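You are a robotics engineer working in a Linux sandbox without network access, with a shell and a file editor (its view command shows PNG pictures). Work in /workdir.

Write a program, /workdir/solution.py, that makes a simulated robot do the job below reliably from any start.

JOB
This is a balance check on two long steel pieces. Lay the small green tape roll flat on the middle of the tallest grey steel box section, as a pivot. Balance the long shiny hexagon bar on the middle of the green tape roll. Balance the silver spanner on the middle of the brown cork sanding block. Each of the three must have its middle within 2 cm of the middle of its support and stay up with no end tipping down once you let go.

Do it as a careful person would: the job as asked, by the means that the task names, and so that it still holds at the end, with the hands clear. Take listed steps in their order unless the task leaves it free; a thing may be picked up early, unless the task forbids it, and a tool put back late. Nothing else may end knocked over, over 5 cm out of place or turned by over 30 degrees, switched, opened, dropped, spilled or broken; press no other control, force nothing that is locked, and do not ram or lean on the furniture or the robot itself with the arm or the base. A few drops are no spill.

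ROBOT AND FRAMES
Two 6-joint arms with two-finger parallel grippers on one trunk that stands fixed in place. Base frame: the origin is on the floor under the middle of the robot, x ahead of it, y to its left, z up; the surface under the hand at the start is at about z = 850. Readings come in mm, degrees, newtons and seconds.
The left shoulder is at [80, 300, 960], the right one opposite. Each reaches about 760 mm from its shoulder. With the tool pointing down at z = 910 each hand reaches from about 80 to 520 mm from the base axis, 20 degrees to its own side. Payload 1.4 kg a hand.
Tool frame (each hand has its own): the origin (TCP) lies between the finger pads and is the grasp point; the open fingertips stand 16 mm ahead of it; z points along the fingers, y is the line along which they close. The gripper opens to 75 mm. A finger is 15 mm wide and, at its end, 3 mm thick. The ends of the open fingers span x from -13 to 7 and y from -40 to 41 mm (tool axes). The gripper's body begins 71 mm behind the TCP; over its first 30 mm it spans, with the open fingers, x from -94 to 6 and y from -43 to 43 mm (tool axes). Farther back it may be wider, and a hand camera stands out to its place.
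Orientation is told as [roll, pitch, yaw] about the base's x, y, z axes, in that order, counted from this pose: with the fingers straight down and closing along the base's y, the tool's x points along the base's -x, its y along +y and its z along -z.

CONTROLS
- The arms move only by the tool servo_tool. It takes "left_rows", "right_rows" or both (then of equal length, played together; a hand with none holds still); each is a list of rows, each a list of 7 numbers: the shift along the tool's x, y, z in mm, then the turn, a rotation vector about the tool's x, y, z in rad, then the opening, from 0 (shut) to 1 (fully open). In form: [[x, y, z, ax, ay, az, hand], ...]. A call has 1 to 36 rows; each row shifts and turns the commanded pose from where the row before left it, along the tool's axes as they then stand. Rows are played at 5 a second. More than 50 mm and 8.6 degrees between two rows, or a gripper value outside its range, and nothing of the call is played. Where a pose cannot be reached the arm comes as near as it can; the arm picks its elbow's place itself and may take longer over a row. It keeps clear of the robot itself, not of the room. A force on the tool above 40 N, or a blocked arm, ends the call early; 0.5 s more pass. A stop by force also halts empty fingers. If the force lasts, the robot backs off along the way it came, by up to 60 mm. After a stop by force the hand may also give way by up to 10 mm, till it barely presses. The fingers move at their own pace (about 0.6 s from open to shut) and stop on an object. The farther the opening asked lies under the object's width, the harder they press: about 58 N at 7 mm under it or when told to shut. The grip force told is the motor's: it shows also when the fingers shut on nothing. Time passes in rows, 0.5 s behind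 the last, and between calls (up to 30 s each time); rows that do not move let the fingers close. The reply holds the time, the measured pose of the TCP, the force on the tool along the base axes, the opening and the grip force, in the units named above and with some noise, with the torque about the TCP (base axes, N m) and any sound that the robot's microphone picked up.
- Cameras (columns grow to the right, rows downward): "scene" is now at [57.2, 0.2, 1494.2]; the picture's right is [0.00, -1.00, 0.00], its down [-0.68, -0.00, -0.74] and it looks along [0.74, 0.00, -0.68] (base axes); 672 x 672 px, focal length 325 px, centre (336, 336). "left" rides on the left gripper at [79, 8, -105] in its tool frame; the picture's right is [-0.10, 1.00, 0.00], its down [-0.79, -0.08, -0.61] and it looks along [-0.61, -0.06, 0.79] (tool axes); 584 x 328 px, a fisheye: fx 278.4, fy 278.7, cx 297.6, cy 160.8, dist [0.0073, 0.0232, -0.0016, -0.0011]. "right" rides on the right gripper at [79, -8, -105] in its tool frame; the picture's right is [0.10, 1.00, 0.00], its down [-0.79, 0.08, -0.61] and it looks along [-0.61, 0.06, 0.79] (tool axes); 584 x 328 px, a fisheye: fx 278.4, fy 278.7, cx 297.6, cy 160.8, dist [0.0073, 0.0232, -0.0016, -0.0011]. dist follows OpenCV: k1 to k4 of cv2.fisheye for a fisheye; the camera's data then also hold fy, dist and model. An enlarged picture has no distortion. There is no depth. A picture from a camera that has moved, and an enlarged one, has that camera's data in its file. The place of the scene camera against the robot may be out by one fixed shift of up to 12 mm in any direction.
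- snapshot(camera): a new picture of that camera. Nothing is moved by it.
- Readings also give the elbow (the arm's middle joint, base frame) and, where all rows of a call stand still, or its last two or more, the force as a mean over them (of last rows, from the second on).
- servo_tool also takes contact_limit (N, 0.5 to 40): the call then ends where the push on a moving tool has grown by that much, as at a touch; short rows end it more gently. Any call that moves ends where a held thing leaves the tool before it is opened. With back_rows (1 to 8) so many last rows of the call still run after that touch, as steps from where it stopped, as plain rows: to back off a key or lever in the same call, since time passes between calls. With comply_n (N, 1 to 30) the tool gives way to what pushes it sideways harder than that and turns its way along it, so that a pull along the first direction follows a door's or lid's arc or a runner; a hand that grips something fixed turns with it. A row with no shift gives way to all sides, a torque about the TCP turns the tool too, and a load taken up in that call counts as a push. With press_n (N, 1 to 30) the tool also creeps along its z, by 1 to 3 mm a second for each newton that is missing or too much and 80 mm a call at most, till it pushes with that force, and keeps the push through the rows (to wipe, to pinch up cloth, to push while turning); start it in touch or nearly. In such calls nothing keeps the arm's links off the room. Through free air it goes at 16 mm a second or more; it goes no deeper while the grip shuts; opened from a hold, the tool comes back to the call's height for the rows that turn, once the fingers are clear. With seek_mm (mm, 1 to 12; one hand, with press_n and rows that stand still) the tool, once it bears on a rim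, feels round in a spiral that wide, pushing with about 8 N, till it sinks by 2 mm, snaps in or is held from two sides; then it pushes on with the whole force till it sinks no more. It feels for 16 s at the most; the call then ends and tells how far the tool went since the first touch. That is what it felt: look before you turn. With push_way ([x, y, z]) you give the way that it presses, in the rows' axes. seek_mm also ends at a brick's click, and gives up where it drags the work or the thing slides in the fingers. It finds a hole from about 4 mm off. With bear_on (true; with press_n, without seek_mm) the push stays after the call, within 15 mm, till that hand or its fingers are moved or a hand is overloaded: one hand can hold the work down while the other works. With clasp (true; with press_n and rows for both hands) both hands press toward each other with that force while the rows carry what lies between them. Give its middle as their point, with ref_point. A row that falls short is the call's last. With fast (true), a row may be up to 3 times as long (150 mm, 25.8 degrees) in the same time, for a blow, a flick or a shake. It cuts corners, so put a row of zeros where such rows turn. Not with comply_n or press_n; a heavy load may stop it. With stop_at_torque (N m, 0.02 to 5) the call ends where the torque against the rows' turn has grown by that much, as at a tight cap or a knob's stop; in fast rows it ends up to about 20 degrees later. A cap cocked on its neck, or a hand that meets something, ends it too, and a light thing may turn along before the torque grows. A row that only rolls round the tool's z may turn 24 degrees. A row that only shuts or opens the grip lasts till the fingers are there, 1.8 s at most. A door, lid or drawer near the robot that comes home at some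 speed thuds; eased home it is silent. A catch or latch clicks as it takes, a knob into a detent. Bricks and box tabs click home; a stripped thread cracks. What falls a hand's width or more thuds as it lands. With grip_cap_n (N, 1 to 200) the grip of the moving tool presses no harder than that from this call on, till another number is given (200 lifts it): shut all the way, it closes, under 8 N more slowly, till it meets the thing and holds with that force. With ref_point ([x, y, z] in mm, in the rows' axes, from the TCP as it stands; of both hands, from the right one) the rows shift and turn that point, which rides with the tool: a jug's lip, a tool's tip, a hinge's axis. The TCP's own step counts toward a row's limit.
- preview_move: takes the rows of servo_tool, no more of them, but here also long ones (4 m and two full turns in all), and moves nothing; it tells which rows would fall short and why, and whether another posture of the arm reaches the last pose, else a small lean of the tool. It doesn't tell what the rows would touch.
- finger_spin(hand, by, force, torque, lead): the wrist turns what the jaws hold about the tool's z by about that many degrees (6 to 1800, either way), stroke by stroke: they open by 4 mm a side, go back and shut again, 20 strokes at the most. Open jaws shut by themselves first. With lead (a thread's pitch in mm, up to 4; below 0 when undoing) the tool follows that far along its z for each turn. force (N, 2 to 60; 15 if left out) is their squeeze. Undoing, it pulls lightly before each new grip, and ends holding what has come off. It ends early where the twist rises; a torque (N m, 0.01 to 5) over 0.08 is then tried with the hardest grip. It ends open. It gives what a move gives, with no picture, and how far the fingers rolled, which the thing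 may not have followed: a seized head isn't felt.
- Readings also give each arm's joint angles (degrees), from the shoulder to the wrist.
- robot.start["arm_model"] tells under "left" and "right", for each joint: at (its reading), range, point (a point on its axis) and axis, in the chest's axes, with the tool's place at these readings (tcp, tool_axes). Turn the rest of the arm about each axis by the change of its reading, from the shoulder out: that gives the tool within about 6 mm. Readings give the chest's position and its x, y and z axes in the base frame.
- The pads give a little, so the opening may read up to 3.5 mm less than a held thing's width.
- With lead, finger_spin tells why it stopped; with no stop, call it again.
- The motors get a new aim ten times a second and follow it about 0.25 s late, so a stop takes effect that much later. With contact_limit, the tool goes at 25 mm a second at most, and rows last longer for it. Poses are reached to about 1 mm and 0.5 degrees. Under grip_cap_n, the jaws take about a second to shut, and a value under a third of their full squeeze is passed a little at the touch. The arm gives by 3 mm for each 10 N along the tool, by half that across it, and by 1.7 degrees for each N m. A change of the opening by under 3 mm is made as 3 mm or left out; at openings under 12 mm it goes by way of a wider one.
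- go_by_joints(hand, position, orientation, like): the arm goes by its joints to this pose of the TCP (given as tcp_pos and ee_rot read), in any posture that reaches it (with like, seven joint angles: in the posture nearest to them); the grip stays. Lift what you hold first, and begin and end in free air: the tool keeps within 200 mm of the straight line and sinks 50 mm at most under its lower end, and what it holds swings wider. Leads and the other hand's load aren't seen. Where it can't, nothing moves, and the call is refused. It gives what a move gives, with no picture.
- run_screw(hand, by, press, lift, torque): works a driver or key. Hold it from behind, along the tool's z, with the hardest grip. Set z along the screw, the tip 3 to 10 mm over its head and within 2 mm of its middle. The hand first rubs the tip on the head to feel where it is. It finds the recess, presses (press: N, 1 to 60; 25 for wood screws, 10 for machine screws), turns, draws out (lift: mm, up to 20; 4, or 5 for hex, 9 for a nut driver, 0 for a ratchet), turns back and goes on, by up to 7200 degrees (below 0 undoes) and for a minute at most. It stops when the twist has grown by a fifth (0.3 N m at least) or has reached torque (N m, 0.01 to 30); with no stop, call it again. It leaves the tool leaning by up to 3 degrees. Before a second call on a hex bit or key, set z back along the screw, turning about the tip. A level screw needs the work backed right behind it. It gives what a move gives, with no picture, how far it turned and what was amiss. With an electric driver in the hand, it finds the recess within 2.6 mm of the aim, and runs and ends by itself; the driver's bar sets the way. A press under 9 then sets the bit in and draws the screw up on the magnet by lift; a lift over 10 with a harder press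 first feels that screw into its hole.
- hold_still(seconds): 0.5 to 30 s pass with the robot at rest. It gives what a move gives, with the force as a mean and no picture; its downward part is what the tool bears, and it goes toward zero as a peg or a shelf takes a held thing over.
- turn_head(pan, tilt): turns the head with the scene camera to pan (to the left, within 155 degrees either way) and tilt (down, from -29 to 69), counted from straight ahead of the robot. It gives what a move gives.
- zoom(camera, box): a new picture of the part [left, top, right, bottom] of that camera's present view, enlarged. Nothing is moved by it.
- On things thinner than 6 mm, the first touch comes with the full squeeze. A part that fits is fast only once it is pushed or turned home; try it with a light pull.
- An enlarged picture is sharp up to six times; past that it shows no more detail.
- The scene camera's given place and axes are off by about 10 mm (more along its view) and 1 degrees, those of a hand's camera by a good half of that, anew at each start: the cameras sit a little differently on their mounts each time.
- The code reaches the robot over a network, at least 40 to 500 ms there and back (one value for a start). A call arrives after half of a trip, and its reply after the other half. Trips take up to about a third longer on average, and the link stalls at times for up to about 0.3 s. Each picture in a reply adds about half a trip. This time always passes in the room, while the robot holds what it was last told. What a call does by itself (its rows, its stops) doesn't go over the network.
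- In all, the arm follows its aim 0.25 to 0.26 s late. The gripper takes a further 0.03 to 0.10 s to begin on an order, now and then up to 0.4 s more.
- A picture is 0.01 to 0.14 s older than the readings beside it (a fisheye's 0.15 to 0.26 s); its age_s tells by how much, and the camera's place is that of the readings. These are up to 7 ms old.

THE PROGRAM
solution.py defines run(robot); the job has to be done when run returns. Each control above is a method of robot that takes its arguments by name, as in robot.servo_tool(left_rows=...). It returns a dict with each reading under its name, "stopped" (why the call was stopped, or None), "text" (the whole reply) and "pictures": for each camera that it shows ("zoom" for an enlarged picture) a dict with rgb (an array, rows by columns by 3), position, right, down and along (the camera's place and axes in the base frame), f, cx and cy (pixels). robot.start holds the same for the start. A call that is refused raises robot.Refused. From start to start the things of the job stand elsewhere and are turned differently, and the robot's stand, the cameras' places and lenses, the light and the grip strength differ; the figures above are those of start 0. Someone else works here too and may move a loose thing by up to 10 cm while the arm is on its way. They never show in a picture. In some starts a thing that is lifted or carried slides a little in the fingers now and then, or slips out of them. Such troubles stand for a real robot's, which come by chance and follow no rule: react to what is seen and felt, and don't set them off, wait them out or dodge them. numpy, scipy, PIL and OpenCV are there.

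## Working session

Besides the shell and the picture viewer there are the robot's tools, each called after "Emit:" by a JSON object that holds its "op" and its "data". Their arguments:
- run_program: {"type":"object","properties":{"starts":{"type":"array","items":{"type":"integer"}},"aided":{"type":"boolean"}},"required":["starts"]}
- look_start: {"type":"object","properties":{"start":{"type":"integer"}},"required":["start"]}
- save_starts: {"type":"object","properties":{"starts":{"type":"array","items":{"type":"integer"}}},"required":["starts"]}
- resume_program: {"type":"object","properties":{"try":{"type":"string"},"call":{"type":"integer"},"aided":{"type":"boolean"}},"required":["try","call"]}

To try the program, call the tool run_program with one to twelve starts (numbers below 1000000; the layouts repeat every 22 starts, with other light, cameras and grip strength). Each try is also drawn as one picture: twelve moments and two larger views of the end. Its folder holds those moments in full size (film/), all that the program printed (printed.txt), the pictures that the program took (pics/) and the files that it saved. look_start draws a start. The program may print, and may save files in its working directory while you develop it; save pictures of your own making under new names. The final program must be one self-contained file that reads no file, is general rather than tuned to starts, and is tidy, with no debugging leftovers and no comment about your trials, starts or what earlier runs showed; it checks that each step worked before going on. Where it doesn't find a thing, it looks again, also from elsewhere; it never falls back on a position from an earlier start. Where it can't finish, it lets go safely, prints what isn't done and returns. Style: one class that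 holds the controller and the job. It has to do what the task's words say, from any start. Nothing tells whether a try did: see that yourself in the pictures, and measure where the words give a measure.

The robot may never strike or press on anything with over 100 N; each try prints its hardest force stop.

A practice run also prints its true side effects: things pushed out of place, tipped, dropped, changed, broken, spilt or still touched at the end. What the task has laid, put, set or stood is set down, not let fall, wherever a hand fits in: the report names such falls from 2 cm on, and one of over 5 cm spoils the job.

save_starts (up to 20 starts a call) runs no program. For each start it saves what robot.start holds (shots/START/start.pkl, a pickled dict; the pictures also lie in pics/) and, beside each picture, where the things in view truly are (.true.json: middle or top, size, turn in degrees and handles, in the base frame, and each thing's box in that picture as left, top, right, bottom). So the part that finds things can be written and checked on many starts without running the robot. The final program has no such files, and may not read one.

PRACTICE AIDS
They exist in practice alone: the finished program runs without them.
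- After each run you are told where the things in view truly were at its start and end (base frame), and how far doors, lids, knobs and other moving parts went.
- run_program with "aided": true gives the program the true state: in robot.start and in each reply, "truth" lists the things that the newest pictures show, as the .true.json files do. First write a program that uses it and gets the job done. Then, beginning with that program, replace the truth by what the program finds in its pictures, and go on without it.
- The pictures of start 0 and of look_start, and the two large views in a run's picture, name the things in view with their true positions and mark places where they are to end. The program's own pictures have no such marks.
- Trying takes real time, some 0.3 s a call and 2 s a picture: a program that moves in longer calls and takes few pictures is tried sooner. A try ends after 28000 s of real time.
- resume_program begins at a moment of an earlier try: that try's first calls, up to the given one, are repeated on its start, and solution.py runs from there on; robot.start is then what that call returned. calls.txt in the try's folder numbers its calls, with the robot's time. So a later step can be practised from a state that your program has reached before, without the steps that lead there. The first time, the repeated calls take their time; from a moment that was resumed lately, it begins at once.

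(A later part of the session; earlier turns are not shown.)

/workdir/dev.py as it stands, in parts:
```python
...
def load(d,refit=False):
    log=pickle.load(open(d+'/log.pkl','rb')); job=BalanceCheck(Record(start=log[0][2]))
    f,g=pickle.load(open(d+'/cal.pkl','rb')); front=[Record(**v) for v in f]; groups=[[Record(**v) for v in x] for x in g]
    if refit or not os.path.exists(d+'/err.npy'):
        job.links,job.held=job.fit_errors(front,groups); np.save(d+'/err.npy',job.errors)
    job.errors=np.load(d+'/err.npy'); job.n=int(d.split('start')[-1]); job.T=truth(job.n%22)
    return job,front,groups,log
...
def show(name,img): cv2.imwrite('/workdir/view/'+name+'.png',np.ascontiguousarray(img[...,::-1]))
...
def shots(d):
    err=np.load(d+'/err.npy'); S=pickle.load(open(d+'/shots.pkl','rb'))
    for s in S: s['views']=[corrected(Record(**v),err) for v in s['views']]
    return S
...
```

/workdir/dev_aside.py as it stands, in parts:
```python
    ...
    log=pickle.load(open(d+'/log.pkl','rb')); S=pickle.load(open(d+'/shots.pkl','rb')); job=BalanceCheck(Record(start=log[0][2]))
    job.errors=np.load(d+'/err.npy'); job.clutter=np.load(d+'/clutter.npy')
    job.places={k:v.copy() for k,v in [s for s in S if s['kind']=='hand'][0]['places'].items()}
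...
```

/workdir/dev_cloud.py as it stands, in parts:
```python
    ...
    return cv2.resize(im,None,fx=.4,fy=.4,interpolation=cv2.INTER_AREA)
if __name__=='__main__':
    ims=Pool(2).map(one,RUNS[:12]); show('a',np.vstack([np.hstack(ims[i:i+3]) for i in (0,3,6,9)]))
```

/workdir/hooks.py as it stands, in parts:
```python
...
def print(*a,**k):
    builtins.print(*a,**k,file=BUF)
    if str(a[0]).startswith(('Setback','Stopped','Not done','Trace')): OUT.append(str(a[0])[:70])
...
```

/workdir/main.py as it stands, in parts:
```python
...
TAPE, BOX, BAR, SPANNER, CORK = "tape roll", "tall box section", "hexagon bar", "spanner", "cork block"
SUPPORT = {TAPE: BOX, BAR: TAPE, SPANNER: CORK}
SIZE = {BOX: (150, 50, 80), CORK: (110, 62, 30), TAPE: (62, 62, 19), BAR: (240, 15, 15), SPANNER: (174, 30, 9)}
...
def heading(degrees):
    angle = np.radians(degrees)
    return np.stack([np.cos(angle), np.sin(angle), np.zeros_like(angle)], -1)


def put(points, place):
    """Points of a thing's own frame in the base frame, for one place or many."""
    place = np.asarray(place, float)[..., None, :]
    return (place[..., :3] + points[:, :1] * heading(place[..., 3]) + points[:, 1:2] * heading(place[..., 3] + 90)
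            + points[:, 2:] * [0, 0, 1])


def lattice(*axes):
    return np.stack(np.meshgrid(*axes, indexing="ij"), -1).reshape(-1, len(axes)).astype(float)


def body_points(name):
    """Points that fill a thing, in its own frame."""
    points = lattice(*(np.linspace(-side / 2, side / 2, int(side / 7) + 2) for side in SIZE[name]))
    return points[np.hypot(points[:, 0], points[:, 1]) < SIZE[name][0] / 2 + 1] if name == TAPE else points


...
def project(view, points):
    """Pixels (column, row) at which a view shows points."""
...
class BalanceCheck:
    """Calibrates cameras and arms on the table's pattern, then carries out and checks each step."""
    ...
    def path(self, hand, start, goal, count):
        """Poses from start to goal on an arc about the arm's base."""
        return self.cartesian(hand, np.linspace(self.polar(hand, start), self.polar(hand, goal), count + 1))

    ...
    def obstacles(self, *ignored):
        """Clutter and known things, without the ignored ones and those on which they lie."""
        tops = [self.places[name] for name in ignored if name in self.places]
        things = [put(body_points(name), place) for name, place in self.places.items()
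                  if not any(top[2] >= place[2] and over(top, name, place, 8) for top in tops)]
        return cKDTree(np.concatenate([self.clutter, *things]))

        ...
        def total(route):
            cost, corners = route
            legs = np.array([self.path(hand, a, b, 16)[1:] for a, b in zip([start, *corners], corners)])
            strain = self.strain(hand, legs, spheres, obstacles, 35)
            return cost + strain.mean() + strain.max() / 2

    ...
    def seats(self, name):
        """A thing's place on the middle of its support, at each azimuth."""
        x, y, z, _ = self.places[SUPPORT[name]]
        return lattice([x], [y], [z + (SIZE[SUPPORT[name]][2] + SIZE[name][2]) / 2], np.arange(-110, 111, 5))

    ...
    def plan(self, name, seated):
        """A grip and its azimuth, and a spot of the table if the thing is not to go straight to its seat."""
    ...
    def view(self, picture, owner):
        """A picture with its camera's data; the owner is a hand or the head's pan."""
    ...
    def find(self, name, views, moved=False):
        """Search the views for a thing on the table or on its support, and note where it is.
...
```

Emit:
{"op": "run_program", "data": {"starts": [308,309,310,311,312,313,314,315,316,317,318]}}

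```text
start 308: the program ran to its end; ended at 602 s after 437 calls; force stops 0; side effects: spanner tipped; picture: runs/020_start308/film.png
truly, at the start (base frame, mm): insulating tape middle [452.0, -259.0, 859.0], turned 129.0 degrees; tall box section middle [599.0, -287.0, 890.0], turned -47.0 degrees; spanner middle [609.0, 107.0, 854.0], turned 4.0 degrees; sanding block middle [559.0, 407.0, 865.0], turned -115.0 degrees; hexagon bar middle [572.0, 36.0, 858.0], turned 0.0 degrees; square tube middle [700.0, -460.0, 870.0], turned -90.0 degrees; yellow arm clamp pad middle [749.0, -300.0, 912.0], slid to 0.0 (shut -20.0, open 48.0); yellow arm clamp screw middle [743.0, -300.0, 1097.0], turned to 0.0 degrees (shut -1800.0, open 4320.0); black tube clamp pad middle [746.0, 100.0, 951.0], slid to 0.0 (shut -10.0, open 48.0); scale stop middle [800.0, 400.0, 862.0], turned -90.0 degrees; black tube clamp head middle [744.0, 100.0, 995.0], turned to 0.0 degrees (shut -170.0, open 170.0); marker pen middle [740.0, 560.0, 859.0], turned -20.0 degrees; yellow arm clamp arm middle [824.0, -300.0, 969.0], slid to -0.0 (shut -88.0, open 64.0)
truly, at the end (base frame, mm): insulating tape middle [607.0, -287.0, 939.0], turned -101.0 degrees; tall box section middle [599.0, -287.0, 890.0], turned -47.0 degrees; spanner middle [565.0, 407.0, 882.0], turned 9.0 degrees; sanding block middle [560.0, 407.0, 865.0], turned -115.0 degrees; hexagon bar middle [609.0, -287.0, 956.0], turned -30.0 degrees
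truly, parts that move: yellow arm clamp pad slides from -20 (shut) to 48 (open) mm: 0 at the start, 0 to 0 on the way, 0 at the end; yellow arm clamp screw turns from -1800 (shut) to 4320 (open) degrees: 0 at the start, 0 to 0 on the way, 0 at the end; black tube clamp pad slides from -10 (shut) to 48 (open) mm: 0 at the start, 0 to 0 on the way, 0 at the end; black tube clamp head turns from -170 (shut) to 170 (open) degrees: 0 at the start, 0 to 0 on the way, 0 at the end; yellow arm clamp arm slides from -88 (shut) to 64 (open) mm: -0 at the start, -0 to -0 on the way, -0 at the end; black tube clamp screw turns from -900 (shut) to 4320 (open) degrees: 0 at the start, 0 to 0 on the way, 0 at the end; black tube clamp arm slides from -106 (shut) to 64 (open) mm: 0 at the start, 0 to 0 on the way, 0 at the end; locking bolt head turns from 0 (shut) to 360 (open) degrees: 0 at the start, 0 to 0 on the way, 0 at the end
Setback: the tape roll left the fingers.
Setback: the tape roll is no longer where it was.
Setback: the tape roll left the fingers.
Setback: the tape roll left the fingers.
Setback: the hexagon bar is not held at its middle.
Setback: the spanner left the fingers.
Setback: the spanner left the fingers.
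The tape roll lies on the tall box section, 8 mm from its middle.
The hexagon bar lies on the tape roll, 2 mm from its middle.
The spanner lies on the cork block, 4 mm from its middle.

start 309: the program ran to its end; ended at 362 s after 200 calls; force stops 0; side effects: none; picture: runs/020_start309/film.png
truly, at the start (base frame, mm): insulating tape middle [395.0, -173.0, 859.0], turned -174.0 degrees; tall box section middle [521.0, -269.0, 890.0], turned -11.0 degrees; spanner middle [542.0, 83.0, 854.0], turned 0.0 degrees; sanding block middle [510.0, 207.0, 865.0], turned 63.0 degrees; hexagon bar middle [587.0, -89.0, 858.0], turned 0.0 degrees; black tube clamp pad middle [746.0, 250.0, 951.0], slid to 0.0 (shut -10.0, open 48.0); black tube clamp head middle [744.0, 250.0, 995.0], turned to 0.0 degrees (shut -170.0, open 170.0); square tube middle [700.0, -310.0, 870.0], turned -90.0 degrees; black tube clamp screw middle [739.0, 250.0, 1127.0], turned to 0.0 degrees (shut -900.0, open 4320.0)
truly, at the end (base frame, mm): insulating tape middle [521.0, -269.0, 939.0], turned -169.0 degrees; tall box section middle [521.0, -270.0, 890.0], turned -11.0 degrees; spanner middle [514.0, 205.0, 882.0], turned -9.0 degrees; sanding block middle [510.0, 206.0, 865.0], turned 63.0 degrees; hexagon bar middle [607.0, -187.0, 857.0], turned 23.0 degrees
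truly, parts that move: black tube clamp pad slides from -10 (shut) to 48 (open) mm: 0 at the start, 0 to 0 on the way, 0 at the end; black tube clamp head turns from -170 (shut) to 170 (open) degrees: 0 at the start, 0 to 0 on the way, 0 at the end; black tube clamp screw turns from -900 (shut) to 4320 (open) degrees: 0 at the start, 0 to 0 on the way, 0 at the end; black tube clamp arm slides from -106 (shut) to 64 (open) mm: 0 at the start, 0 to 0 on the way, 0 at the end; yellow arm clamp pad slides from -20 (shut) to 48 (open) mm: 0 at the start, 0 to 0 on the way, 0 at the end; yellow arm clamp screw turns from -1800 (shut) to 4320 (open) degrees: 0 at the start, 0 to 0 on the way, 0 at the end; yellow arm clamp arm slides from -88 (shut) to 64 (open) mm: -0 at the start, -0 to -0 on the way, -0 at the end; locking bolt head turns from 0 (shut) to 360 (open) degrees: 0 at the start, 0 to 0 on the way, 0 at the end
Setback: the hexagon bar is no longer where it was.
Setback: no way was found to move the hexagon bar.
Setback: no way was found to move the hexagon bar.
Setback: no way was found to move the hexagon bar.
Setback: no way was found to move the hexagon bar.
Setback: no way was found to move the hexagon bar.
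Setback: no way was found to move the hexagon bar.
The tape roll lies on the tall box section, 3 mm from its middle.
Not done: the hexagon bar was not seen to lie on the middle of the tape roll.
The spanner lies on the cork block, 4 mm from its middle.

start 310: the program ran to its end; ended at 359 s after 234 calls; force stops 0; side effects: none; picture: runs/020_start310/film.png
truly, at the start (base frame, mm): insulating tape middle [383.0, -233.0, 859.0], turned -114.0 degrees; tall box section middle [528.0, -264.0, 890.0], turned 135.0 degrees; spanner middle [393.0, 258.0, 854.0], turned 0.0 degrees; sanding block middle [548.0, 227.0, 865.0], turned 92.0 degrees; hexagon bar middle [593.0, -54.0, 858.0], turned 0.0 degrees; black tube clamp pad middle [696.0, 150.0, 951.0], slid to 0.0 (shut -10.0, open 48.0); black tube clamp head middle [694.0, 150.0, 995.0], turned to 0.0 degrees (shut -170.0, open 170.0); square tube middle [650.0, -410.0, 870.0], turned -90.0 degrees; scale stop middle [750.0, 450.0, 862.0], turned -90.0 degrees; yellow arm clamp pad middle [699.0, -250.0, 912.0], slid to 0.0 (shut -20.0, open 48.0); black tube clamp screw middle [689.0, 150.0, 1127.0], turned to 0.0 degrees (shut -900.0, open 4320.0); marker pen middle [690.0, 610.0, 859.0], turned -20.0 degrees; yellow arm clamp screw middle [693.0, -250.0, 1097.0], turned to 0.0 degrees (shut -1800.0, open 4320.0)
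truly, at the end (base frame, mm): insulating tape middle [526.0, -261.0, 939.0], turned -143.0 degrees; tall box section middle [528.0, -264.0, 890.0], turned 135.0 degrees; spanner middle [554.0, 222.0, 882.0], turned -9.0 degrees; sanding block middle [549.0, 226.0, 865.0], turned 92.0 degrees; hexagon bar middle [528.0, -264.0, 956.0], turned 6.0 degrees
truly, parts that move: black tube clamp pad slides from -10 (shut) to 48 (open) mm: 0 at the start, 0 to 0 on the way, 0 at the end; black tube clamp head turns from -170 (shut) to 170 (open) degrees: 0 at the start, 0 to 0 on the way, 0 at the end; yellow arm clamp pad slides from -20 (shut) to 48 (open) mm: 0 at the start, 0 to 0 on the way, 0 at the end; black tube clamp screw turns from -900 (shut) to 4320 (open) degrees: 0 at the start, 0 to 0 on the way, 0 at the end; yellow arm clamp screw turns from -1800 (shut) to 4320 (open) degrees: 0 at the start, 0 to 0 on the way, 0 at the end; black tube clamp arm slides from -106 (shut) to 64 (open) mm: 0 at the start, 0 to 0 on the way, 0 at the end; yellow arm clamp arm slides from -88 (shut) to 64 (open) mm: -0 at the start, -0 to -0 on the way, -0 at the end; locking bolt head turns from 0 (shut) to 360 (open) degrees: 0 at the start, 0 to 0 on the way, 0 at the end
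Setback: the tape roll is no longer where it was.
The tape roll lies on the tall box section, 3 mm from its middle.
The hexagon bar lies on the tape roll, 4 mm from its middle.
The spanner lies on the cork block, 4 mm from its middle.

start 311: the program ran to its end; ended at 352 s after 256 calls; force stops 0; side effects: none; picture: runs/020_start311/film.png
truly, at the start (base frame, mm): insulating tape middle [447.0, -294.0, 859.0], turned 134.0 degrees; tall box section middle [598.0, -425.0, 890.0], turned 132.0 degrees; spanner middle [469.0, -71.0, 854.0], turned 0.0 degrees; sanding block middle [426.0, 137.0, 865.0], turned 10.0 degrees; hexagon bar middle [676.0, -156.0, 858.0], turned 0.0 degrees; square tube middle [700.0, -310.0, 870.0], turned -90.0 degrees; black tube clamp pad middle [746.0, 250.0, 951.0], slid to 0.0 (shut -10.0, open 48.0); black tube clamp head middle [744.0, 250.0, 995.0], turned to 0.0 degrees (shut -170.0, open 170.0); yellow arm clamp pad middle [749.0, -150.0, 912.0], slid to 0.0 (shut -20.0, open 48.0); black tube clamp screw middle [739.0, 250.0, 1127.0], turned to 0.0 degrees (shut -900.0, open 4320.0); locking bolt head middle [800.0, -450.0, 882.0], turned to 0.0 degrees (shut 0.0, open 360.0); yellow arm clamp screw middle [743.0, -150.0, 1097.0], turned to 0.0 degrees (shut -1800.0, open 4320.0)
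truly, at the end (base frame, mm): insulating tape middle [595.0, -424.0, 939.0], turned 120.0 degrees; tall box section middle [598.0, -425.0, 890.0], turned 132.0 degrees; spanner middle [427.0, 142.0, 882.0], turned 51.0 degrees; sanding block middle [426.0, 137.0, 865.0], turned 10.0 degrees; hexagon bar middle [604.0, -429.0, 956.0], turned -15.0 degrees
truly, parts that move: black tube clamp pad slides from -10 (shut) to 48 (open) mm: 0 at the start, 0 to 0 on the way, 0 at the end; black tube clamp head turns from -170 (shut) to 170 (open) degrees: 0 at the start, 0 to 0 on the way, 0 at the end; yellow arm clamp pad slides from -20 (shut) to 48 (open) mm: 0 at the start, 0 to 0 on the way, 0 at the end; black tube clamp screw turns from -900 (shut) to 4320 (open) degrees: 0 at the start, 0 to 0 on the way, 0 at the end; locking bolt head turns from 0 (shut) to 360 (open) degrees: 0 at the start, 0 to 0 on the way, 0 at the end; yellow arm clamp screw turns from -1800 (shut) to 4320 (open) degrees: 0 at the start, 0 to 0 on the way, 0 at the end; black tube clamp arm slides from -106 (shut) to 64 (open) mm: 0 at the start, 0 to 0 on the way, 0 at the end; yellow arm clamp arm slides from -88 (shut) to 64 (open) mm: -0 at the start, -0 to -0 on the way, -0 at the end
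Setback: the hexagon bar is no longer where it was.
Setback: the hexagon bar left the fingers.
The tape roll lies on the tall box section, 3 mm from its middle.
The hexagon bar lies on the tape roll, 9 mm from its middle.
The spanner lies on the cork block, 3 mm from its middle.

start 312: the program ran to its end; ended at 314 s after 239 calls; force stops 0; side effects: none; picture: runs/020_start312/film.png
truly, at the start (base frame, mm): insulating tape middle [489.0, -185.0, 859.0], turned -24.0 degrees; tall box section middle [535.0, -395.0, 890.0], turned -94.0 degrees; spanner middle [567.0, 77.0, 854.0], turned 0.0 degrees; sanding block middle [551.0, 318.0, 865.0], turned 5.0 degrees; hexagon bar middle [518.0, -98.0, 858.0], turned 0.0 degrees; square tube middle [650.0, -360.0, 870.0], turned -90.0 degrees; yellow arm clamp pad middle [699.0, -200.0, 912.0], slid to 0.0 (shut -20.0, open 48.0); black tube clamp pad middle [696.0, 200.0, 951.0], slid to 0.0 (shut -10.0, open 48.0); black tube clamp head middle [694.0, 200.0, 995.0], turned to 0.0 degrees (shut -170.0, open 170.0); yellow arm clamp screw middle [693.0, -200.0, 1097.0], turned to 0.0 degrees (shut -1800.0, open 4320.0); black tube clamp screw middle [689.0, 200.0, 1127.0], turned to 0.0 degrees (shut -900.0, open 4320.0); yellow arm clamp arm middle [774.0, -200.0, 969.0], slid to -0.0 (shut -88.0, open 64.0); locking bolt head middle [750.0, -500.0, 882.0], turned to 0.0 degrees (shut 0.0, open 360.0); scale stop middle [750.0, 500.0, 862.0], turned -90.0 degrees; angle stop middle [763.0, -500.0, 937.0], turned 0.0 degrees
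truly, at the end (base frame, mm): insulating tape middle [531.0, -395.0, 939.0], turned -56.0 degrees; tall box section middle [535.0, -395.0, 890.0], turned -94.0 degrees; spanner middle [554.0, 316.0, 882.0], turned 1.0 degrees; sanding block middle [552.0, 313.0, 865.0], turned 6.0 degrees; hexagon bar middle [534.0, -391.0, 956.0], turned -10.0 degrees
truly, parts that move: yellow arm clamp pad slides from -20 (shut) to 48 (open) mm: 0 at the start, 0 to 0 on the way, 0 at the end; black tube clamp pad slides from -10 (shut) to 48 (open) mm: 0 at the start, 0 to 0 on the way, 0 at the end; black tube clamp head turns from -170 (shut) to 170 (open) degrees: 0 at the start, 0 to 0 on the way, 0 at the end; yellow arm clamp screw turns from -1800 (shut) to 4320 (open) degrees: 0 at the start, 0 to 0 on the way, 0 at the end; black tube clamp screw turns from -900 (shut) to 4320 (open) degrees: 0 at the start, 0 to 0 on the way, 0 at the end; yellow arm clamp arm slides from -88 (shut) to 64 (open) mm: -0 at the start, -0 to -0 on the way, -0 at the end; locking bolt head turns from 0 (shut) to 360 (open) degrees: 0 at the start, 0 to 0 on the way, 0 at the end; black tube clamp arm slides from -106 (shut) to 64 (open) mm: 0 at the start, 0 to 0 on the way, 0 at the end
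Setback: the tape roll is no longer where it was.
The tape roll lies on the tall box section, 1 mm from its middle.
The hexagon bar lies on the tape roll, 4 mm from its middle.
The spanner lies on the cork block, 5 mm from its middle.

start 313: the program ran to its end; ended at 404 s after 267 calls; force stops 0; side effects: none; picture: runs/020_start313/film.png
truly, at the start (base frame, mm): insulating tape middle [370.0, 5.0, 859.0], turned -143.0 degrees; tall box section middle [475.0, -151.0, 890.0], turned 50.0 degrees; spanner middle [415.0, 346.0, 854.0], turned 0.0 degrees; sanding block middle [541.0, 482.0, 865.0], turned 74.0 degrees; hexagon bar middle [356.0, 147.0, 858.0], turned 0.0 degrees; square tube middle [600.0, -310.0, 870.0], turned -90.0 degrees; black tube clamp pad middle [646.0, 250.0, 951.0], slid to 0.0 (shut -10.0, open 48.0); black tube clamp head middle [644.0, 250.0, 995.0], turned to 0.0 degrees (shut -170.0, open 170.0); yellow arm clamp pad middle [649.0, -150.0, 912.0], slid to 0.0 (shut -20.0, open 48.0); locking bolt head middle [700.0, -450.0, 882.0], turned to 0.0 degrees (shut 0.0, open 360.0); black tube clamp screw middle [639.0, 250.0, 1127.0], turned to 0.0 degrees (shut -900.0, open 4320.0); yellow arm clamp screw middle [643.0, -150.0, 1097.0], turned to 0.0 degrees (shut -1800.0, open 4320.0); yellow arm clamp arm middle [724.0, -150.0, 969.0], slid to -0.0 (shut -88.0, open 64.0); angle stop middle [713.0, -450.0, 937.0], turned 0.0 degrees; wide box section middle [700.0, 50.0, 870.0], turned -90.0 degrees; scale stop middle [700.0, 550.0, 862.0], turned -90.0 degrees
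truly, at the end (base frame, mm): insulating tape middle [473.0, -149.0, 939.0], turned -173.0 degrees; tall box section middle [475.0, -151.0, 890.0], turned 50.0 degrees; spanner middle [540.0, 482.0, 882.0], turned 21.0 degrees; sanding block middle [541.0, 482.0, 865.0], turned 74.0 degrees; hexagon bar middle [471.0, -150.0, 956.0], turned 20.0 degrees
truly, parts that move: black tube clamp pad slides from -10 (shut) to 48 (open) mm: 0 at the start, 0 to 0 on the way, 0 at the end; black tube clamp head turns from -170 (shut) to 170 (open) degrees: 0 at the start, 0 to 0 on the way, 0 at the end; yellow arm clamp pad slides from -20 (shut) to 48 (open) mm: 0 at the start, 0 to 0 on the way, 0 at the end; locking bolt head turns from 0 (shut) to 360 (open) degrees: 0 at the start, 0 to 0 on the way, -0 at the end; black tube clamp screw turns from -900 (shut) to 4320 (open) degrees: 0 at the start, 0 to 0 on the way, 0 at the end; yellow arm clamp screw turns from -1800 (shut) to 4320 (open) degrees: 0 at the start, 0 to 0 on the way, 0 at the end; yellow arm clamp arm slides from -88 (shut) to 64 (open) mm: -0 at the start, -0 to -0 on the way, -0 at the end; black tube clamp arm slides from -106 (shut) to 64 (open) mm: 0 at the start, 0 to 0 on the way, 0 at the end
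Setback: the tape roll left the fingers.
Setback: the hexagon bar left the fingers.
The tape roll lies on the tall box section, 0 mm from its middle.
The hexagon bar lies on the tape roll, 3 mm from its middle.
The spanner lies on the cork block, 3 mm from its middle.

start 314: the program ran to its end; ended at 335 s after 217 calls; force stops 0; side effects: none; picture: runs/020_start314/film.png
truly, at the start (base frame, mm): insulating tape middle [456.0, -254.0, 859.0], turned 175.0 degrees; tall box section middle [564.0, -136.0, 890.0], turned 161.0 degrees; spanner middle [495.0, 23.0, 854.0], turned 0.0 degrees; sanding block middle [419.0, 166.0, 865.0], turned 17.0 degrees; hexagon bar middle [469.0, 73.0, 858.0], turned 0.0 degrees; square tube middle [650.0, -310.0, 870.0], turned -90.0 degrees; black tube clamp pad middle [696.0, 250.0, 951.0], slid to 0.0 (shut -10.0, open 48.0); black tube clamp head middle [694.0, 250.0, 995.0], turned to 0.0 degrees (shut -170.0, open 170.0); yellow arm clamp pad middle [699.0, -150.0, 912.0], slid to 0.0 (shut -20.0, open 48.0); black tube clamp screw middle [689.0, 250.0, 1127.0], turned to 0.0 degrees (shut -900.0, open 4320.0); locking bolt head middle [750.0, -450.0, 882.0], turned to 0.0 degrees (shut 0.0, open 360.0); yellow arm clamp screw middle [693.0, -150.0, 1097.0], turned to 0.0 degrees (shut -1800.0, open 4320.0); yellow arm clamp arm middle [774.0, -150.0, 969.0], slid to -0.0 (shut -88.0, open 64.0); angle stop middle [763.0, -450.0, 937.0], turned 0.0 degrees; wide box section middle [750.0, 50.0, 870.0], turned -90.0 degrees; scale stop middle [750.0, 550.0, 862.0], turned -90.0 degrees
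truly, at the end (base frame, mm): insulating tape middle [566.0, -134.0, 939.0], turned -171.0 degrees; tall box section middle [564.0, -136.0, 890.0], turned 161.0 degrees; spanner middle [418.0, 164.0, 882.0], turned -21.0 degrees; sanding block middle [421.0, 168.0, 865.0], turned 17.0 degrees; hexagon bar middle [569.0, -129.0, 956.0], turned 19.0 degrees
truly, parts that move: black tube clamp pad slides from -10 (shut) to 48 (open) mm: 0 at the start, 0 to 0 on the way, 0 at the end; black tube clamp head turns from -170 (shut) to 170 (open) degrees: 0 at the start, 0 to 0 on the way, 0 at the end; yellow arm clamp pad slides from -20 (shut) to 48 (open) mm: 0 at the start, 0 to 0 on the way, 0 at the end; black tube clamp screw turns from -900 (shut) to 4320 (open) degrees: 0 at the start, 0 to 0 on the way, 0 at the end; locking bolt head turns from 0 (shut) to 360 (open) degrees: 0 at the start, 0 to 0 on the way, 0 at the end; yellow arm clamp screw turns from -1800 (shut) to 4320 (open) degrees: 0 at the start, 0 to 0 on the way, 0 at the end; yellow arm clamp arm slides from -88 (shut) to 64 (open) mm: -0 at the start, -0 to -0 on the way, -0 at the end; black tube clamp arm slides from -106 (shut) to 64 (open) mm: 0 at the start, 0 to 0 on the way, 0 at the end
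The tape roll lies on the tall box section, 3 mm from its middle.
The hexagon bar lies on the tape roll, 5 mm from its middle.
The spanner lies on the cork block, 7 mm from its middle.

start 315: the program ran to its end; ended at 360 s after 256 calls; force stops 0; side effects: none; picture: runs/020_start315/film.png
truly, at the start (base frame, mm): insulating tape middle [536.0, -192.0, 859.0], turned -156.0 degrees; tall box section middle [569.0, -340.0, 890.0], turned 162.0 degrees; spanner middle [515.0, 126.0, 854.0], turned 0.0 degrees; sanding block middle [604.0, 303.0, 865.0], turned -159.0 degrees; hexagon bar middle [556.0, -80.0, 858.0], turned 0.0 degrees; yellow arm clamp pad middle [799.0, -350.0, 912.0], slid to 0.0 (shut -20.0, open 48.0); square tube middle [750.0, -510.0, 870.0], turned -90.0 degrees
truly, at the end (base frame, mm): insulating tape middle [568.0, -338.0, 939.0], turned 139.0 degrees; tall box section middle [569.0, -340.0, 890.0], turned 162.0 degrees; spanner middle [607.0, 304.0, 882.0], turned 1.0 degrees; sanding block middle [604.0, 303.0, 865.0], turned -159.0 degrees; hexagon bar middle [570.0, -337.0, 956.0], turned -5.0 degrees
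truly, parts that move: yellow arm clamp pad slides from -20 (shut) to 48 (open) mm: 0 at the start, 0 to 0 on the way, 0 at the end; yellow arm clamp screw turns from -1800 (shut) to 4320 (open) degrees: 0 at the start, 0 to 0 on the way, 0 at the end; black tube clamp head turns from -170 (shut) to 170 (open) degrees: 0 at the start, 0 to 0 on the way, 0 at the end; black tube clamp pad slides from -10 (shut) to 48 (open) mm: 0 at the start, 0 to 0 on the way, 0 at the end; black tube clamp screw turns from -900 (shut) to 4320 (open) degrees: 0 at the start, 0 to 0 on the way, 0 at the end; yellow arm clamp arm slides from -88 (shut) to 64 (open) mm: -0 at the start, -0 to -0 on the way, -0 at the end; locking bolt head turns from 0 (shut) to 360 (open) degrees: 0 at the start, 0 to 0 on the way, 0 at the end; black tube clamp arm slides from -106 (shut) to 64 (open) mm: 0 at the start, 0 to 0 on the way, 0 at the end
Setback: the tape roll is no longer where it was.
Setback: the hexagon bar left the fingers.
The tape roll lies on the tall box section, 4 mm from its middle.
The hexagon bar lies on the tape roll, 1 mm from its middle.
The spanner lies on the cork block, 3 mm from its middle.

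start 316: the program ran to its end; ended at 338 s after 246 calls; force stops 0; side effects: none; picture: runs/020_start316/film.png
truly, at the start (base frame, mm): insulating tape middle [488.0, -188.0, 859.0], turned 24.0 degrees; tall box section middle [540.0, -370.0, 890.0], turned 11.0 degrees; spanner middle [650.0, 135.0, 854.0], turned 0.0 degrees; sanding block middle [612.0, 331.0, 865.0], turned 52.0 degrees; hexagon bar middle [547.0, -21.0, 858.0], turned 0.0 degrees; black tube clamp pad middle [746.0, 300.0, 951.0], slid to 0.0 (shut -10.0, open 48.0); black tube clamp head middle [744.0, 300.0, 995.0], turned to 0.0 degrees (shut -170.0, open 170.0); square tube middle [700.0, -260.0, 870.0], turned -90.0 degrees; black tube clamp screw middle [739.0, 300.0, 1127.0], turned to 0.0 degrees (shut -900.0, open 4320.0)
truly, at the end (base frame, mm): insulating tape middle [540.0, -365.0, 939.0], turned 0.0 degrees; tall box section middle [540.0, -370.0, 890.0], turned 11.0 degrees; spanner middle [616.0, 330.0, 882.0], turned 6.0 degrees; sanding block middle [612.0, 330.0, 865.0], turned 52.0 degrees; hexagon bar middle [540.0, -365.0, 956.0], turned -10.0 degrees
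truly, parts that move: black tube clamp pad slides from -10 (shut) to 48 (open) mm: 0 at the start, 0 to 0 on the way, 0 at the end; black tube clamp head turns from -170 (shut) to 170 (open) degrees: 0 at the start, 0 to 0 on the way, 0 at the end; black tube clamp screw turns from -900 (shut) to 4320 (open) degrees: 0 at the start, 0 to 0 on the way, 0 at the end; black tube clamp arm slides from -106 (shut) to 64 (open) mm: 0 at the start, 0 to 0 on the way, 0 at the end; yellow arm clamp screw turns from -1800 (shut) to 4320 (open) degrees: 0 at the start, 0 to 0 on the way, 0 at the end; yellow arm clamp pad slides from -20 (shut) to 48 (open) mm: 0 at the start, 0 to 0 on the way, 0 at the end; yellow arm clamp arm slides from -88 (shut) to 64 (open) mm: -0 at the start, -0 to -0 on the way, -0 at the end; locking bolt head turns from 0 (shut) to 360 (open) degrees: 0 at the start, 0 to 0 on the way, 0 at the end
Setback: the hexagon bar left the fingers.
The tape roll lies on the tall box section, 3 mm from its middle.
The hexagon bar lies on the tape roll, 1 mm from its middle.
The spanner lies on the cork block, 2 mm from its middle.

start 317: the program ran to its end; ended at 337 s after 218 calls; force stops 0; side effects: none; picture: runs/020_start317/film.png
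truly, at the start (base frame, mm): insulating tape middle [385.0, -217.0, 859.0], turned -172.0 degrees; tall box section middle [490.0, -141.0, 890.0], turned -116.0 degrees; spanner middle [505.0, 186.0, 854.0], turned 0.0 degrees; sanding block middle [551.0, 271.0, 865.0], turned -148.0 degrees; hexagon bar middle [511.0, 27.0, 858.0], turned 0.0 degrees; square tube middle [650.0, -310.0, 870.0], turned -90.0 degrees; black tube clamp pad middle [696.0, 250.0, 951.0], slid to 0.0 (shut -10.0, open 48.0); black tube clamp head middle [694.0, 250.0, 995.0], turned to 0.0 degrees (shut -170.0, open 170.0); yellow arm clamp pad middle [699.0, -150.0, 912.0], slid to 0.0 (shut -20.0, open 48.0); black tube clamp screw middle [689.0, 250.0, 1127.0], turned to 0.0 degrees (shut -900.0, open 4320.0); locking bolt head middle [750.0, -450.0, 882.0], turned to 0.0 degrees (shut 0.0, open 360.0); yellow arm clamp screw middle [693.0, -150.0, 1097.0], turned to 0.0 degrees (shut -1800.0, open 4320.0); yellow arm clamp arm middle [774.0, -150.0, 969.0], slid to -0.0 (shut -88.0, open 64.0); angle stop middle [763.0, -450.0, 937.0], turned 0.0 degrees; wide box section middle [750.0, 50.0, 870.0], turned -90.0 degrees; scale stop middle [750.0, 550.0, 862.0], turned -90.0 degrees
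truly, at the end (base frame, mm): insulating tape middle [553.0, -120.0, 939.0], turned -167.0 degrees; tall box section middle [552.0, -124.0, 890.0], turned -118.0 degrees; spanner middle [553.0, 270.0, 882.0], turned -4.0 degrees; sanding block middle [551.0, 271.0, 865.0], turned -148.0 degrees; hexagon bar middle [554.0, -117.0, 956.0], turned 21.0 degrees
truly, parts that move: black tube clamp pad slides from -10 (shut) to 48 (open) mm: 0 at the start, 0 to 0 on the way, 0 at the end; black tube clamp head turns from -170 (shut) to 170 (open) degrees: 0 at the start, 0 to 0 on the way, 0 at the end; yellow arm clamp pad slides from -20 (shut) to 48 (open) mm: 0 at the start, 0 to 0 on the way, 0 at the end; black tube clamp screw turns from -900 (shut) to 4320 (open) degrees: 0 at the start, 0 to 0 on the way, 0 at the end; locking bolt head turns from 0 (shut) to 360 (open) degrees: 0 at the start, 0 to 0 on the way, 0 at the end; yellow arm clamp screw turns from -1800 (shut) to 4320 (open) degrees: 0 at the start, 0 to 0 on the way, 0 at the end; yellow arm clamp arm slides from -88 (shut) to 64 (open) mm: -0 at the start, -0 to -0 on the way, -0 at the end; black tube clamp arm slides from -106 (shut) to 64 (open) mm: 0 at the start, 0 to 0 on the way, 0 at the end
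The tape roll lies on the tall box section, 6 mm from its middle.
The hexagon bar lies on the tape roll, 3 mm from its middle.
The spanner lies on the cork block, 1 mm from its middle.

start 318: the program ran to its end; ended at 543 s after 351 calls; force stops 0; side effects: none; picture: runs/020_start318/film.png
truly, at the start (base frame, mm): insulating tape middle [583.0, -153.0, 859.0], turned -8.0 degrees; tall box section middle [624.0, -345.0, 890.0], turned -83.0 degrees; spanner middle [631.0, 136.0, 854.0], turned 0.0 degrees; sanding block middle [469.0, 308.0, 865.0], turned 87.0 degrees; hexagon bar middle [532.0, -84.0, 858.0], turned 0.0 degrees; square tube middle [750.0, -410.0, 870.0], turned -90.0 degrees; yellow arm clamp pad middle [799.0, -250.0, 912.0], slid to 0.0 (shut -20.0, open 48.0); black tube clamp pad middle [796.0, 150.0, 951.0], slid to 0.0 (shut -10.0, open 48.0); black tube clamp head middle [794.0, 150.0, 995.0], turned to 0.0 degrees (shut -170.0, open 170.0)
truly, at the end (base frame, mm): insulating tape middle [625.0, -344.0, 939.0], turned 60.0 degrees; tall box section middle [624.0, -345.0, 890.0], turned -83.0 degrees; spanner middle [470.0, 308.0, 882.0], turned 6.0 degrees; sanding block middle [469.0, 308.0, 865.0], turned 87.0 degrees; hexagon bar middle [624.0, -341.0, 956.0], turned 26.0 degrees
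truly, parts that move: yellow arm clamp pad slides from -20 (shut) to 48 (open) mm: 0 at the start, 0 to 0 on the way, 0 at the end; black tube clamp pad slides from -10 (shut) to 48 (open) mm: 0 at the start, 0 to 0 on the way, 0 at the end; black tube clamp head turns from -170 (shut) to 170 (open) degrees: 0 at the start, 0 to 0 on the way, 0 at the end; black tube clamp screw turns from -900 (shut) to 4320 (open) degrees: 0 at the start, 0 to 0 on the way, 0 at the end; yellow arm clamp screw turns from -1800 (shut) to 4320 (open) degrees: 0 at the start, 0 to 0 on the way, 0 at the end; yellow arm clamp arm slides from -88 (shut) to 64 (open) mm: -0 at the start, -0 to -0 on the way, -0 at the end; locking bolt head turns from 0 (shut) to 360 (open) degrees: 0 at the start, 0 to 0 on the way, 0 at the end; black tube clamp arm slides from -106 (shut) to 64 (open) mm: 0 at the start, 0 to 0 on the way, 0 at the end
Setback: the tape roll is no longer where it was.
Setback: the tape roll left the fingers.
Setback: the spanner left the fingers.
Setback: the spanner left the fingers.
Setback: the spanner left the fingers.
The tape roll lies on the tall box section, 6 mm from its middle.
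The hexagon bar lies on the tape roll, 2 mm from its middle.
The spanner lies on the cork block, 1 mm from its middle.
```

```bash
cd /workdir && cmp main.py solution.py && ls runs/020_start309 runs/020_start309/film && ls runs/020_start309/pics | tail -5 && ls runs/020_start308/pics | tail -30 | tr '\n' ' ' && tail -75 runs/020_start308/calls.txt | cut -c1-60 | grep -v servo | tr '\n' ';' | cut -c1-900
```

```text
runs/020_start309:
calls.txt
film
film.png
pics
printed.txt
solution.py

runs/020_start309/film:
00_0s.png
01_17s.png
02_41s.png
03_60s.png
04_79s.png
05_99s.png
06_137s.png
07_173s.png
08_206s.png
09_249s.png
10_320s.png
11_362s.png
231_zoom.png
232_zoom.json
232_zoom.png
233_zoom.json
233_zoom.png
399_zoom.json 399_zoom.png 400_zoom.json 400_zoom.png 405_left.json 405_left.png 409_left.json 409_left.png 427_zoom.json 427_zoom.png 428_zoom.json 428_zoom.png 429_zoom.json 429_zoom.png 433_left.json 433_left.png 437_left.json 437_left.png 454_left.json 454_left.png 467_left.json 467_left.png 468_zoom.json 468_zoom.png 478_zoom.json 478_zoom.png 479_zoom.json 479_zoom.png 480_zoom.json 480_zoom.png 364 514.6 s hold_still;365 514.7 s snapshot;368 518.0 s hold_still;369 518.1 s snapshot;386 541.5 s zoom;387 541.7 s zoom;388 541.9 s zoom;391 553.6 s hold_still;392 553.7 s snapshot;394 556.1 s hold_still;395 556.3 s snapshot;411 575.1 s hold_still;412 575.2 s snapshot;423 586.4 s hold_still;424 586.5 s snapshot;425 586.7 s zoom;435 601.9 s zoom;436 602.1 s zoom;437 602.3 s zoom;
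```

View /workdir/runs/020_start309/film.png

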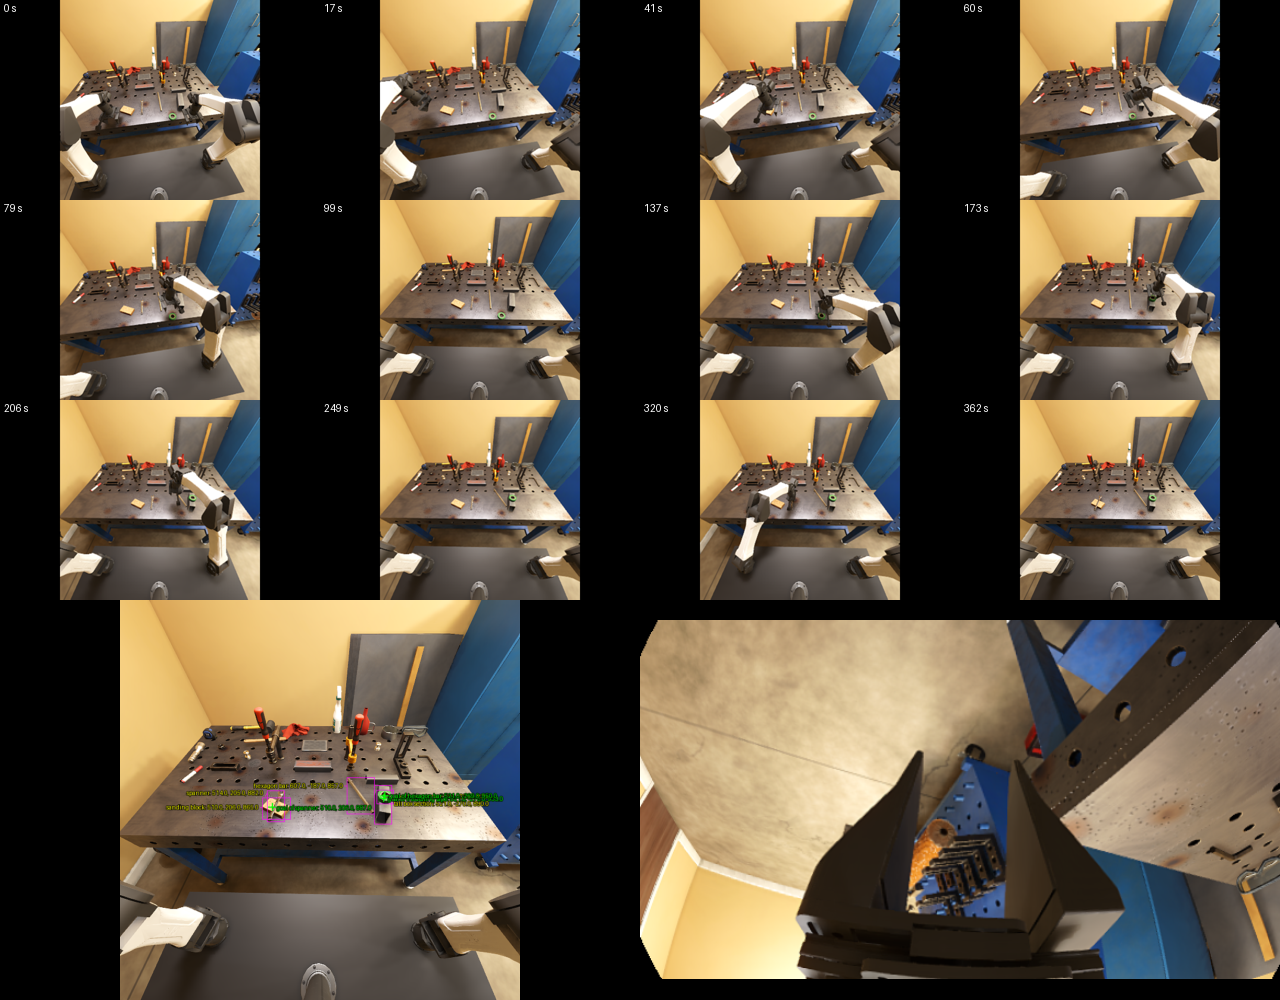

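```bash
cd /workdir && cat > dev_mc.py <<'EOF'
# Monte Carlo: move one thing as a co-worker might, and see whether the plans still exist
from dev import *
import sys
def layouts():
    got={}
    for d in sorted(glob.glob('runs/01[2-9]*')+glob.glob('runs/02*')):
        if os.path.exists(d+'/clutter.npy') and os.path.exists(d+'/err.npy'): got[int(d.split('start')[-1])%22]=d
    return got
def setup(d):
    log=pickle.load(open(d+'/log.pkl','rb')); S=pickle.load(open(d+'/shots.pkl','rb')); job=BalanceCheck(Record(start=log[0][2]))
    job.errors=np.load(d+'/err.npy'); job.clutter=np.load(d+'/clutter.npy')
    return job,{k:v.copy() for k,v in [s for s in S if s['kind']=='hand'][0]['places'].items()}
def cases(job,P,rng,names,count):
    for mover in names:
        k=0
        for _ in range(200):
            job.places={n:v.copy() for n,v in P.items()}
            if mover in (BAR,SPANNER,CORK): job.places[TAPE]=job.seats(TAPE)[0]*[1,1,1,0]
            if mover in (SPANNER,CORK): job.places[BAR]=job.seats(BAR)[0]*[1,1,1,0]
            p=job.places.pop(mover)+np.r_[rng.uniform(55,100)*heading(np.float64(rng.uniform(0,360))),rng.uniform(-30,30)*(1 if mover in SUPPORT else 0.15)]
            pts=put(body_points(mover),p)
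            if job.obstacles().query(pts)[0].min()<8 or p[0]<min(v[0] for v in P.values())-50: continue
            job.places[mover]=p; yield mover,p
            k+=1
            if k==count: break
if __name__=='__main__':
    L=layouts(); part=int(sys.argv[1]); fails=[]; total=Counter()
    for lay in sorted(L)[part::2]:
        job,P=setup(L[lay]); rng=np.random.default_rng(lay)
        for mover,p in cases(job,P,rng,SIZE,int(sys.argv[2])):
            total[mover]+=1; before={n:v.copy() for n,v in job.places.items()}
            for n in {TAPE:[TAPE],BOX:[TAPE,BAR],BAR:[BAR],SPANNER:[SPANNER],CORK:[SPANNER]}[mover]:
                try: job.plan(n,True)
                except RuntimeError:
                    fails.append((lay,mover,n,{a:b.copy() for a,b in job.places.items()})); break
                job.places[n]=job.seats(n)[0]*[1,1,1,0]
    pickle.dump((fails,total),open(f'mc{part}.pkl','wb')); print(sorted(L)[part::2],dict(total),Counter((f[1][:4],f[2][:4]) for f in fails))
EOF
(OMP_NUM_THREADS=1 python dev_mc.py 0 6 > m0.txt 2>&1 &); OMP_NUM_THREADS=1 timeout 560 python dev_mc.py 1 6; sleep 15; cat m0.txt
```

```text
[1, 3, 5, 7, 9, 11, 13, 15, 17, 19, 21] {'tall box section': 66, 'cork block': 66, 'tape roll': 66, 'hexagon bar': 66, 'spanner': 66} Counter({('tall', 'hexa'): 2, ('hexa', 'hexa'): 1})
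```

```bash
cd /workdir && cat > dev_slips.py <<'EOF'
import pickle,glob,numpy as np,os
for d in sorted(glob.glob('runs/01[0-9]*')):
    if not os.path.exists(d+'/log.pkl'): continue
    log=pickle.load(open(d+'/log.pkl','rb')); T={}; prev={}
    for i,(n,k,r) in enumerate(log):
        old=dict(T)
        for t in r.get('truth') or []: T[t['name']]=t
        for h in('left','right'):
            o=r.get(h+'_opening')
            if o is None: continue
            rows=k.get(h+'_rows')
            if rows and rows[-1][6]==0 and 7<prev.get(h,0)<13 and o<6 and 'spanner' in old:
                a,b=old['spanner'],T['spanner']; print(d[5:],i,a['centre'],a['tilt'],'->',np.subtract(b['centre'],a['centre']),b['yaw']-a['yaw'],b['tilt'],str(r['stopped'])[:50],r[h+'_tcp_pos'][2])
            prev[h]=o
EOF
python dev_slips.py | cut -c1-170; python - <<'EOF'
import cv2,json,numpy as np,glob
ims=[]
for f in ('085','399','428','479'):
    c=[g for g in sorted(glob.glob('/workdir/runs/020_start308/pics/*_zoom.png')) if abs(int(g.split('/')[-1][:3])-int(f))<=2]
    print(f,[g[-12:] for g in c])
EOF
ls /workdir/runs/020_start308/pics/*zoom.png | sed 's/.*\///;s/_zoom.png//' | tr '\n' ' '
```

```text
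010_start115 180 [416.0, 345.0, 890.0] 1 -> [  0.   0. -36.] 2.0 1 stopped in row 2 (left hand): the held thing left  973.3
010_start115 205 [417.0, 344.0, 854.0] 1 -> [-10.  -1.   0.] 0.0 1 None 885.2
010_start115 232 [407.0, 342.0, 891.0] 1 -> [  5. -35. -37.] 30.0 179 stopped in row 2 (left hand): the held thing left  971.9
013_start126 189 [391.0, 221.0, 871.0] 3 -> [  6.  12. -17.] 3.0 1 stopped in row 2 (left hand): the held thing left  908.1
013_start137 209 [415.0, 346.0, 918.0] 1 -> [ 65.  59. -64.] -3.0 1 stopped in row 8 (left hand): the held thing left  942.8
013_start157 284 [461.0, -75.0, 860.0] 3 -> [ 8.  9. -6.] -1.0 1 stopped in row 3 (right hand): the held thing left 912.0
016_start221 212 [542.0, 82.0, 854.0] 1 -> [-5.  2.  0.] 0.0 1 stopped in row 4 (left hand): the held thing left  882.4
018_start245 269 [462.0, -76.0, 863.0] 3 -> [ 2.  5. -9.] -1.0 1 stopped in row 3 (right hand): the held thing left 911.8
018_start252 349 [582.0, 153.0, 918.0] 1 -> [-53.  65. -64.] 25.0 1 stopped in row 7 (left hand): the held thing left  934.2
019_start255 413 [455.0, 336.0, 917.0] 1 -> [-56.  20. -46.] -65.0 168 stopped in row 3 (left hand): the held thing left  964.2
085 ['083_zoom.png', '084_zoom.png', '085_zoom.png', '087_zoom.png']
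399 ['398_zoom.png', '399_zoom.png', '400_zoom.png']
428 ['427_zoom.png', '428_zoom.png', '429_zoom.png']
479 ['478_zoom.png', '479_zoom.png', '480_zoom.png']
072 073 077 078 082 083 084 085 087 088 116 117 119 133 134 135 163 164 165 190 191 192 229 240 241 242 280 312 313 314 357 369 370 371 398 399 400 427 428 429 468 478 479 480 
```

```bash
cd /workdir && sleep 20; cat m0.txt; cat > dev_g.py <<'EOF'
from dev import *
import re
def pic(f):
    j=json.load(open(f[:-4]+'.json')); j['rgb']=cv2.imread(f)[...,::-1]; return j
job=BalanceCheck(Record(start=pickle.load(open('runs/016_start220/log.pkl','rb'))[0][2])); ims=[]
for trio in ((83,84,85),(369,370,371),(398,399,400),(427,428,429),(478,479,480)):
    V=[job.view(pic(f'runs/020_start308/pics/{k:03d}_zoom.png'),0) for k in trio]; job.places={}
    for n in (CORK,SPANNER): job.find(n,V)
    p=job.places[SPANNER]; v=min(V,key=lambda v:np.abs(project(v,p[:3])-336).max())
    g=lattice(np.arange(100,-100,-0.4),np.arange(40,-40,-0.4),[2]); px=project(v,put(g,p)).reshape(500,200,2).astype(np.float32)
    ims.append(cv2.remap(v.rgb,px,None,cv2.INTER_CUBIC)); print(p.round())
show('a',np.hstack(ims))
EOF
OMP_NUM_THREADS=1 python dev_g.py
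```

```text
[0, 2, 4, 6, 8, 10, 12, 14, 16, 18, 20] {'tall box section': 66, 'cork block': 66, 'tape roll': 66, 'hexagon bar': 66, 'spanner': 66} Counter({('span', 'span'): 3, ('hexa', 'hexa'): 2, ('tall', 'tape'): 2, ('tape', 'tape'): 1, ('tall', 'hexa'): 1, ('cork', 'span'): 1})
[610. 134. 854.   5.]
[610. 134. 854.   5.]
[553. 176. 854.  10.]
[513. 284. 854.  -6.]
[567. 439. 884.  10.]
```

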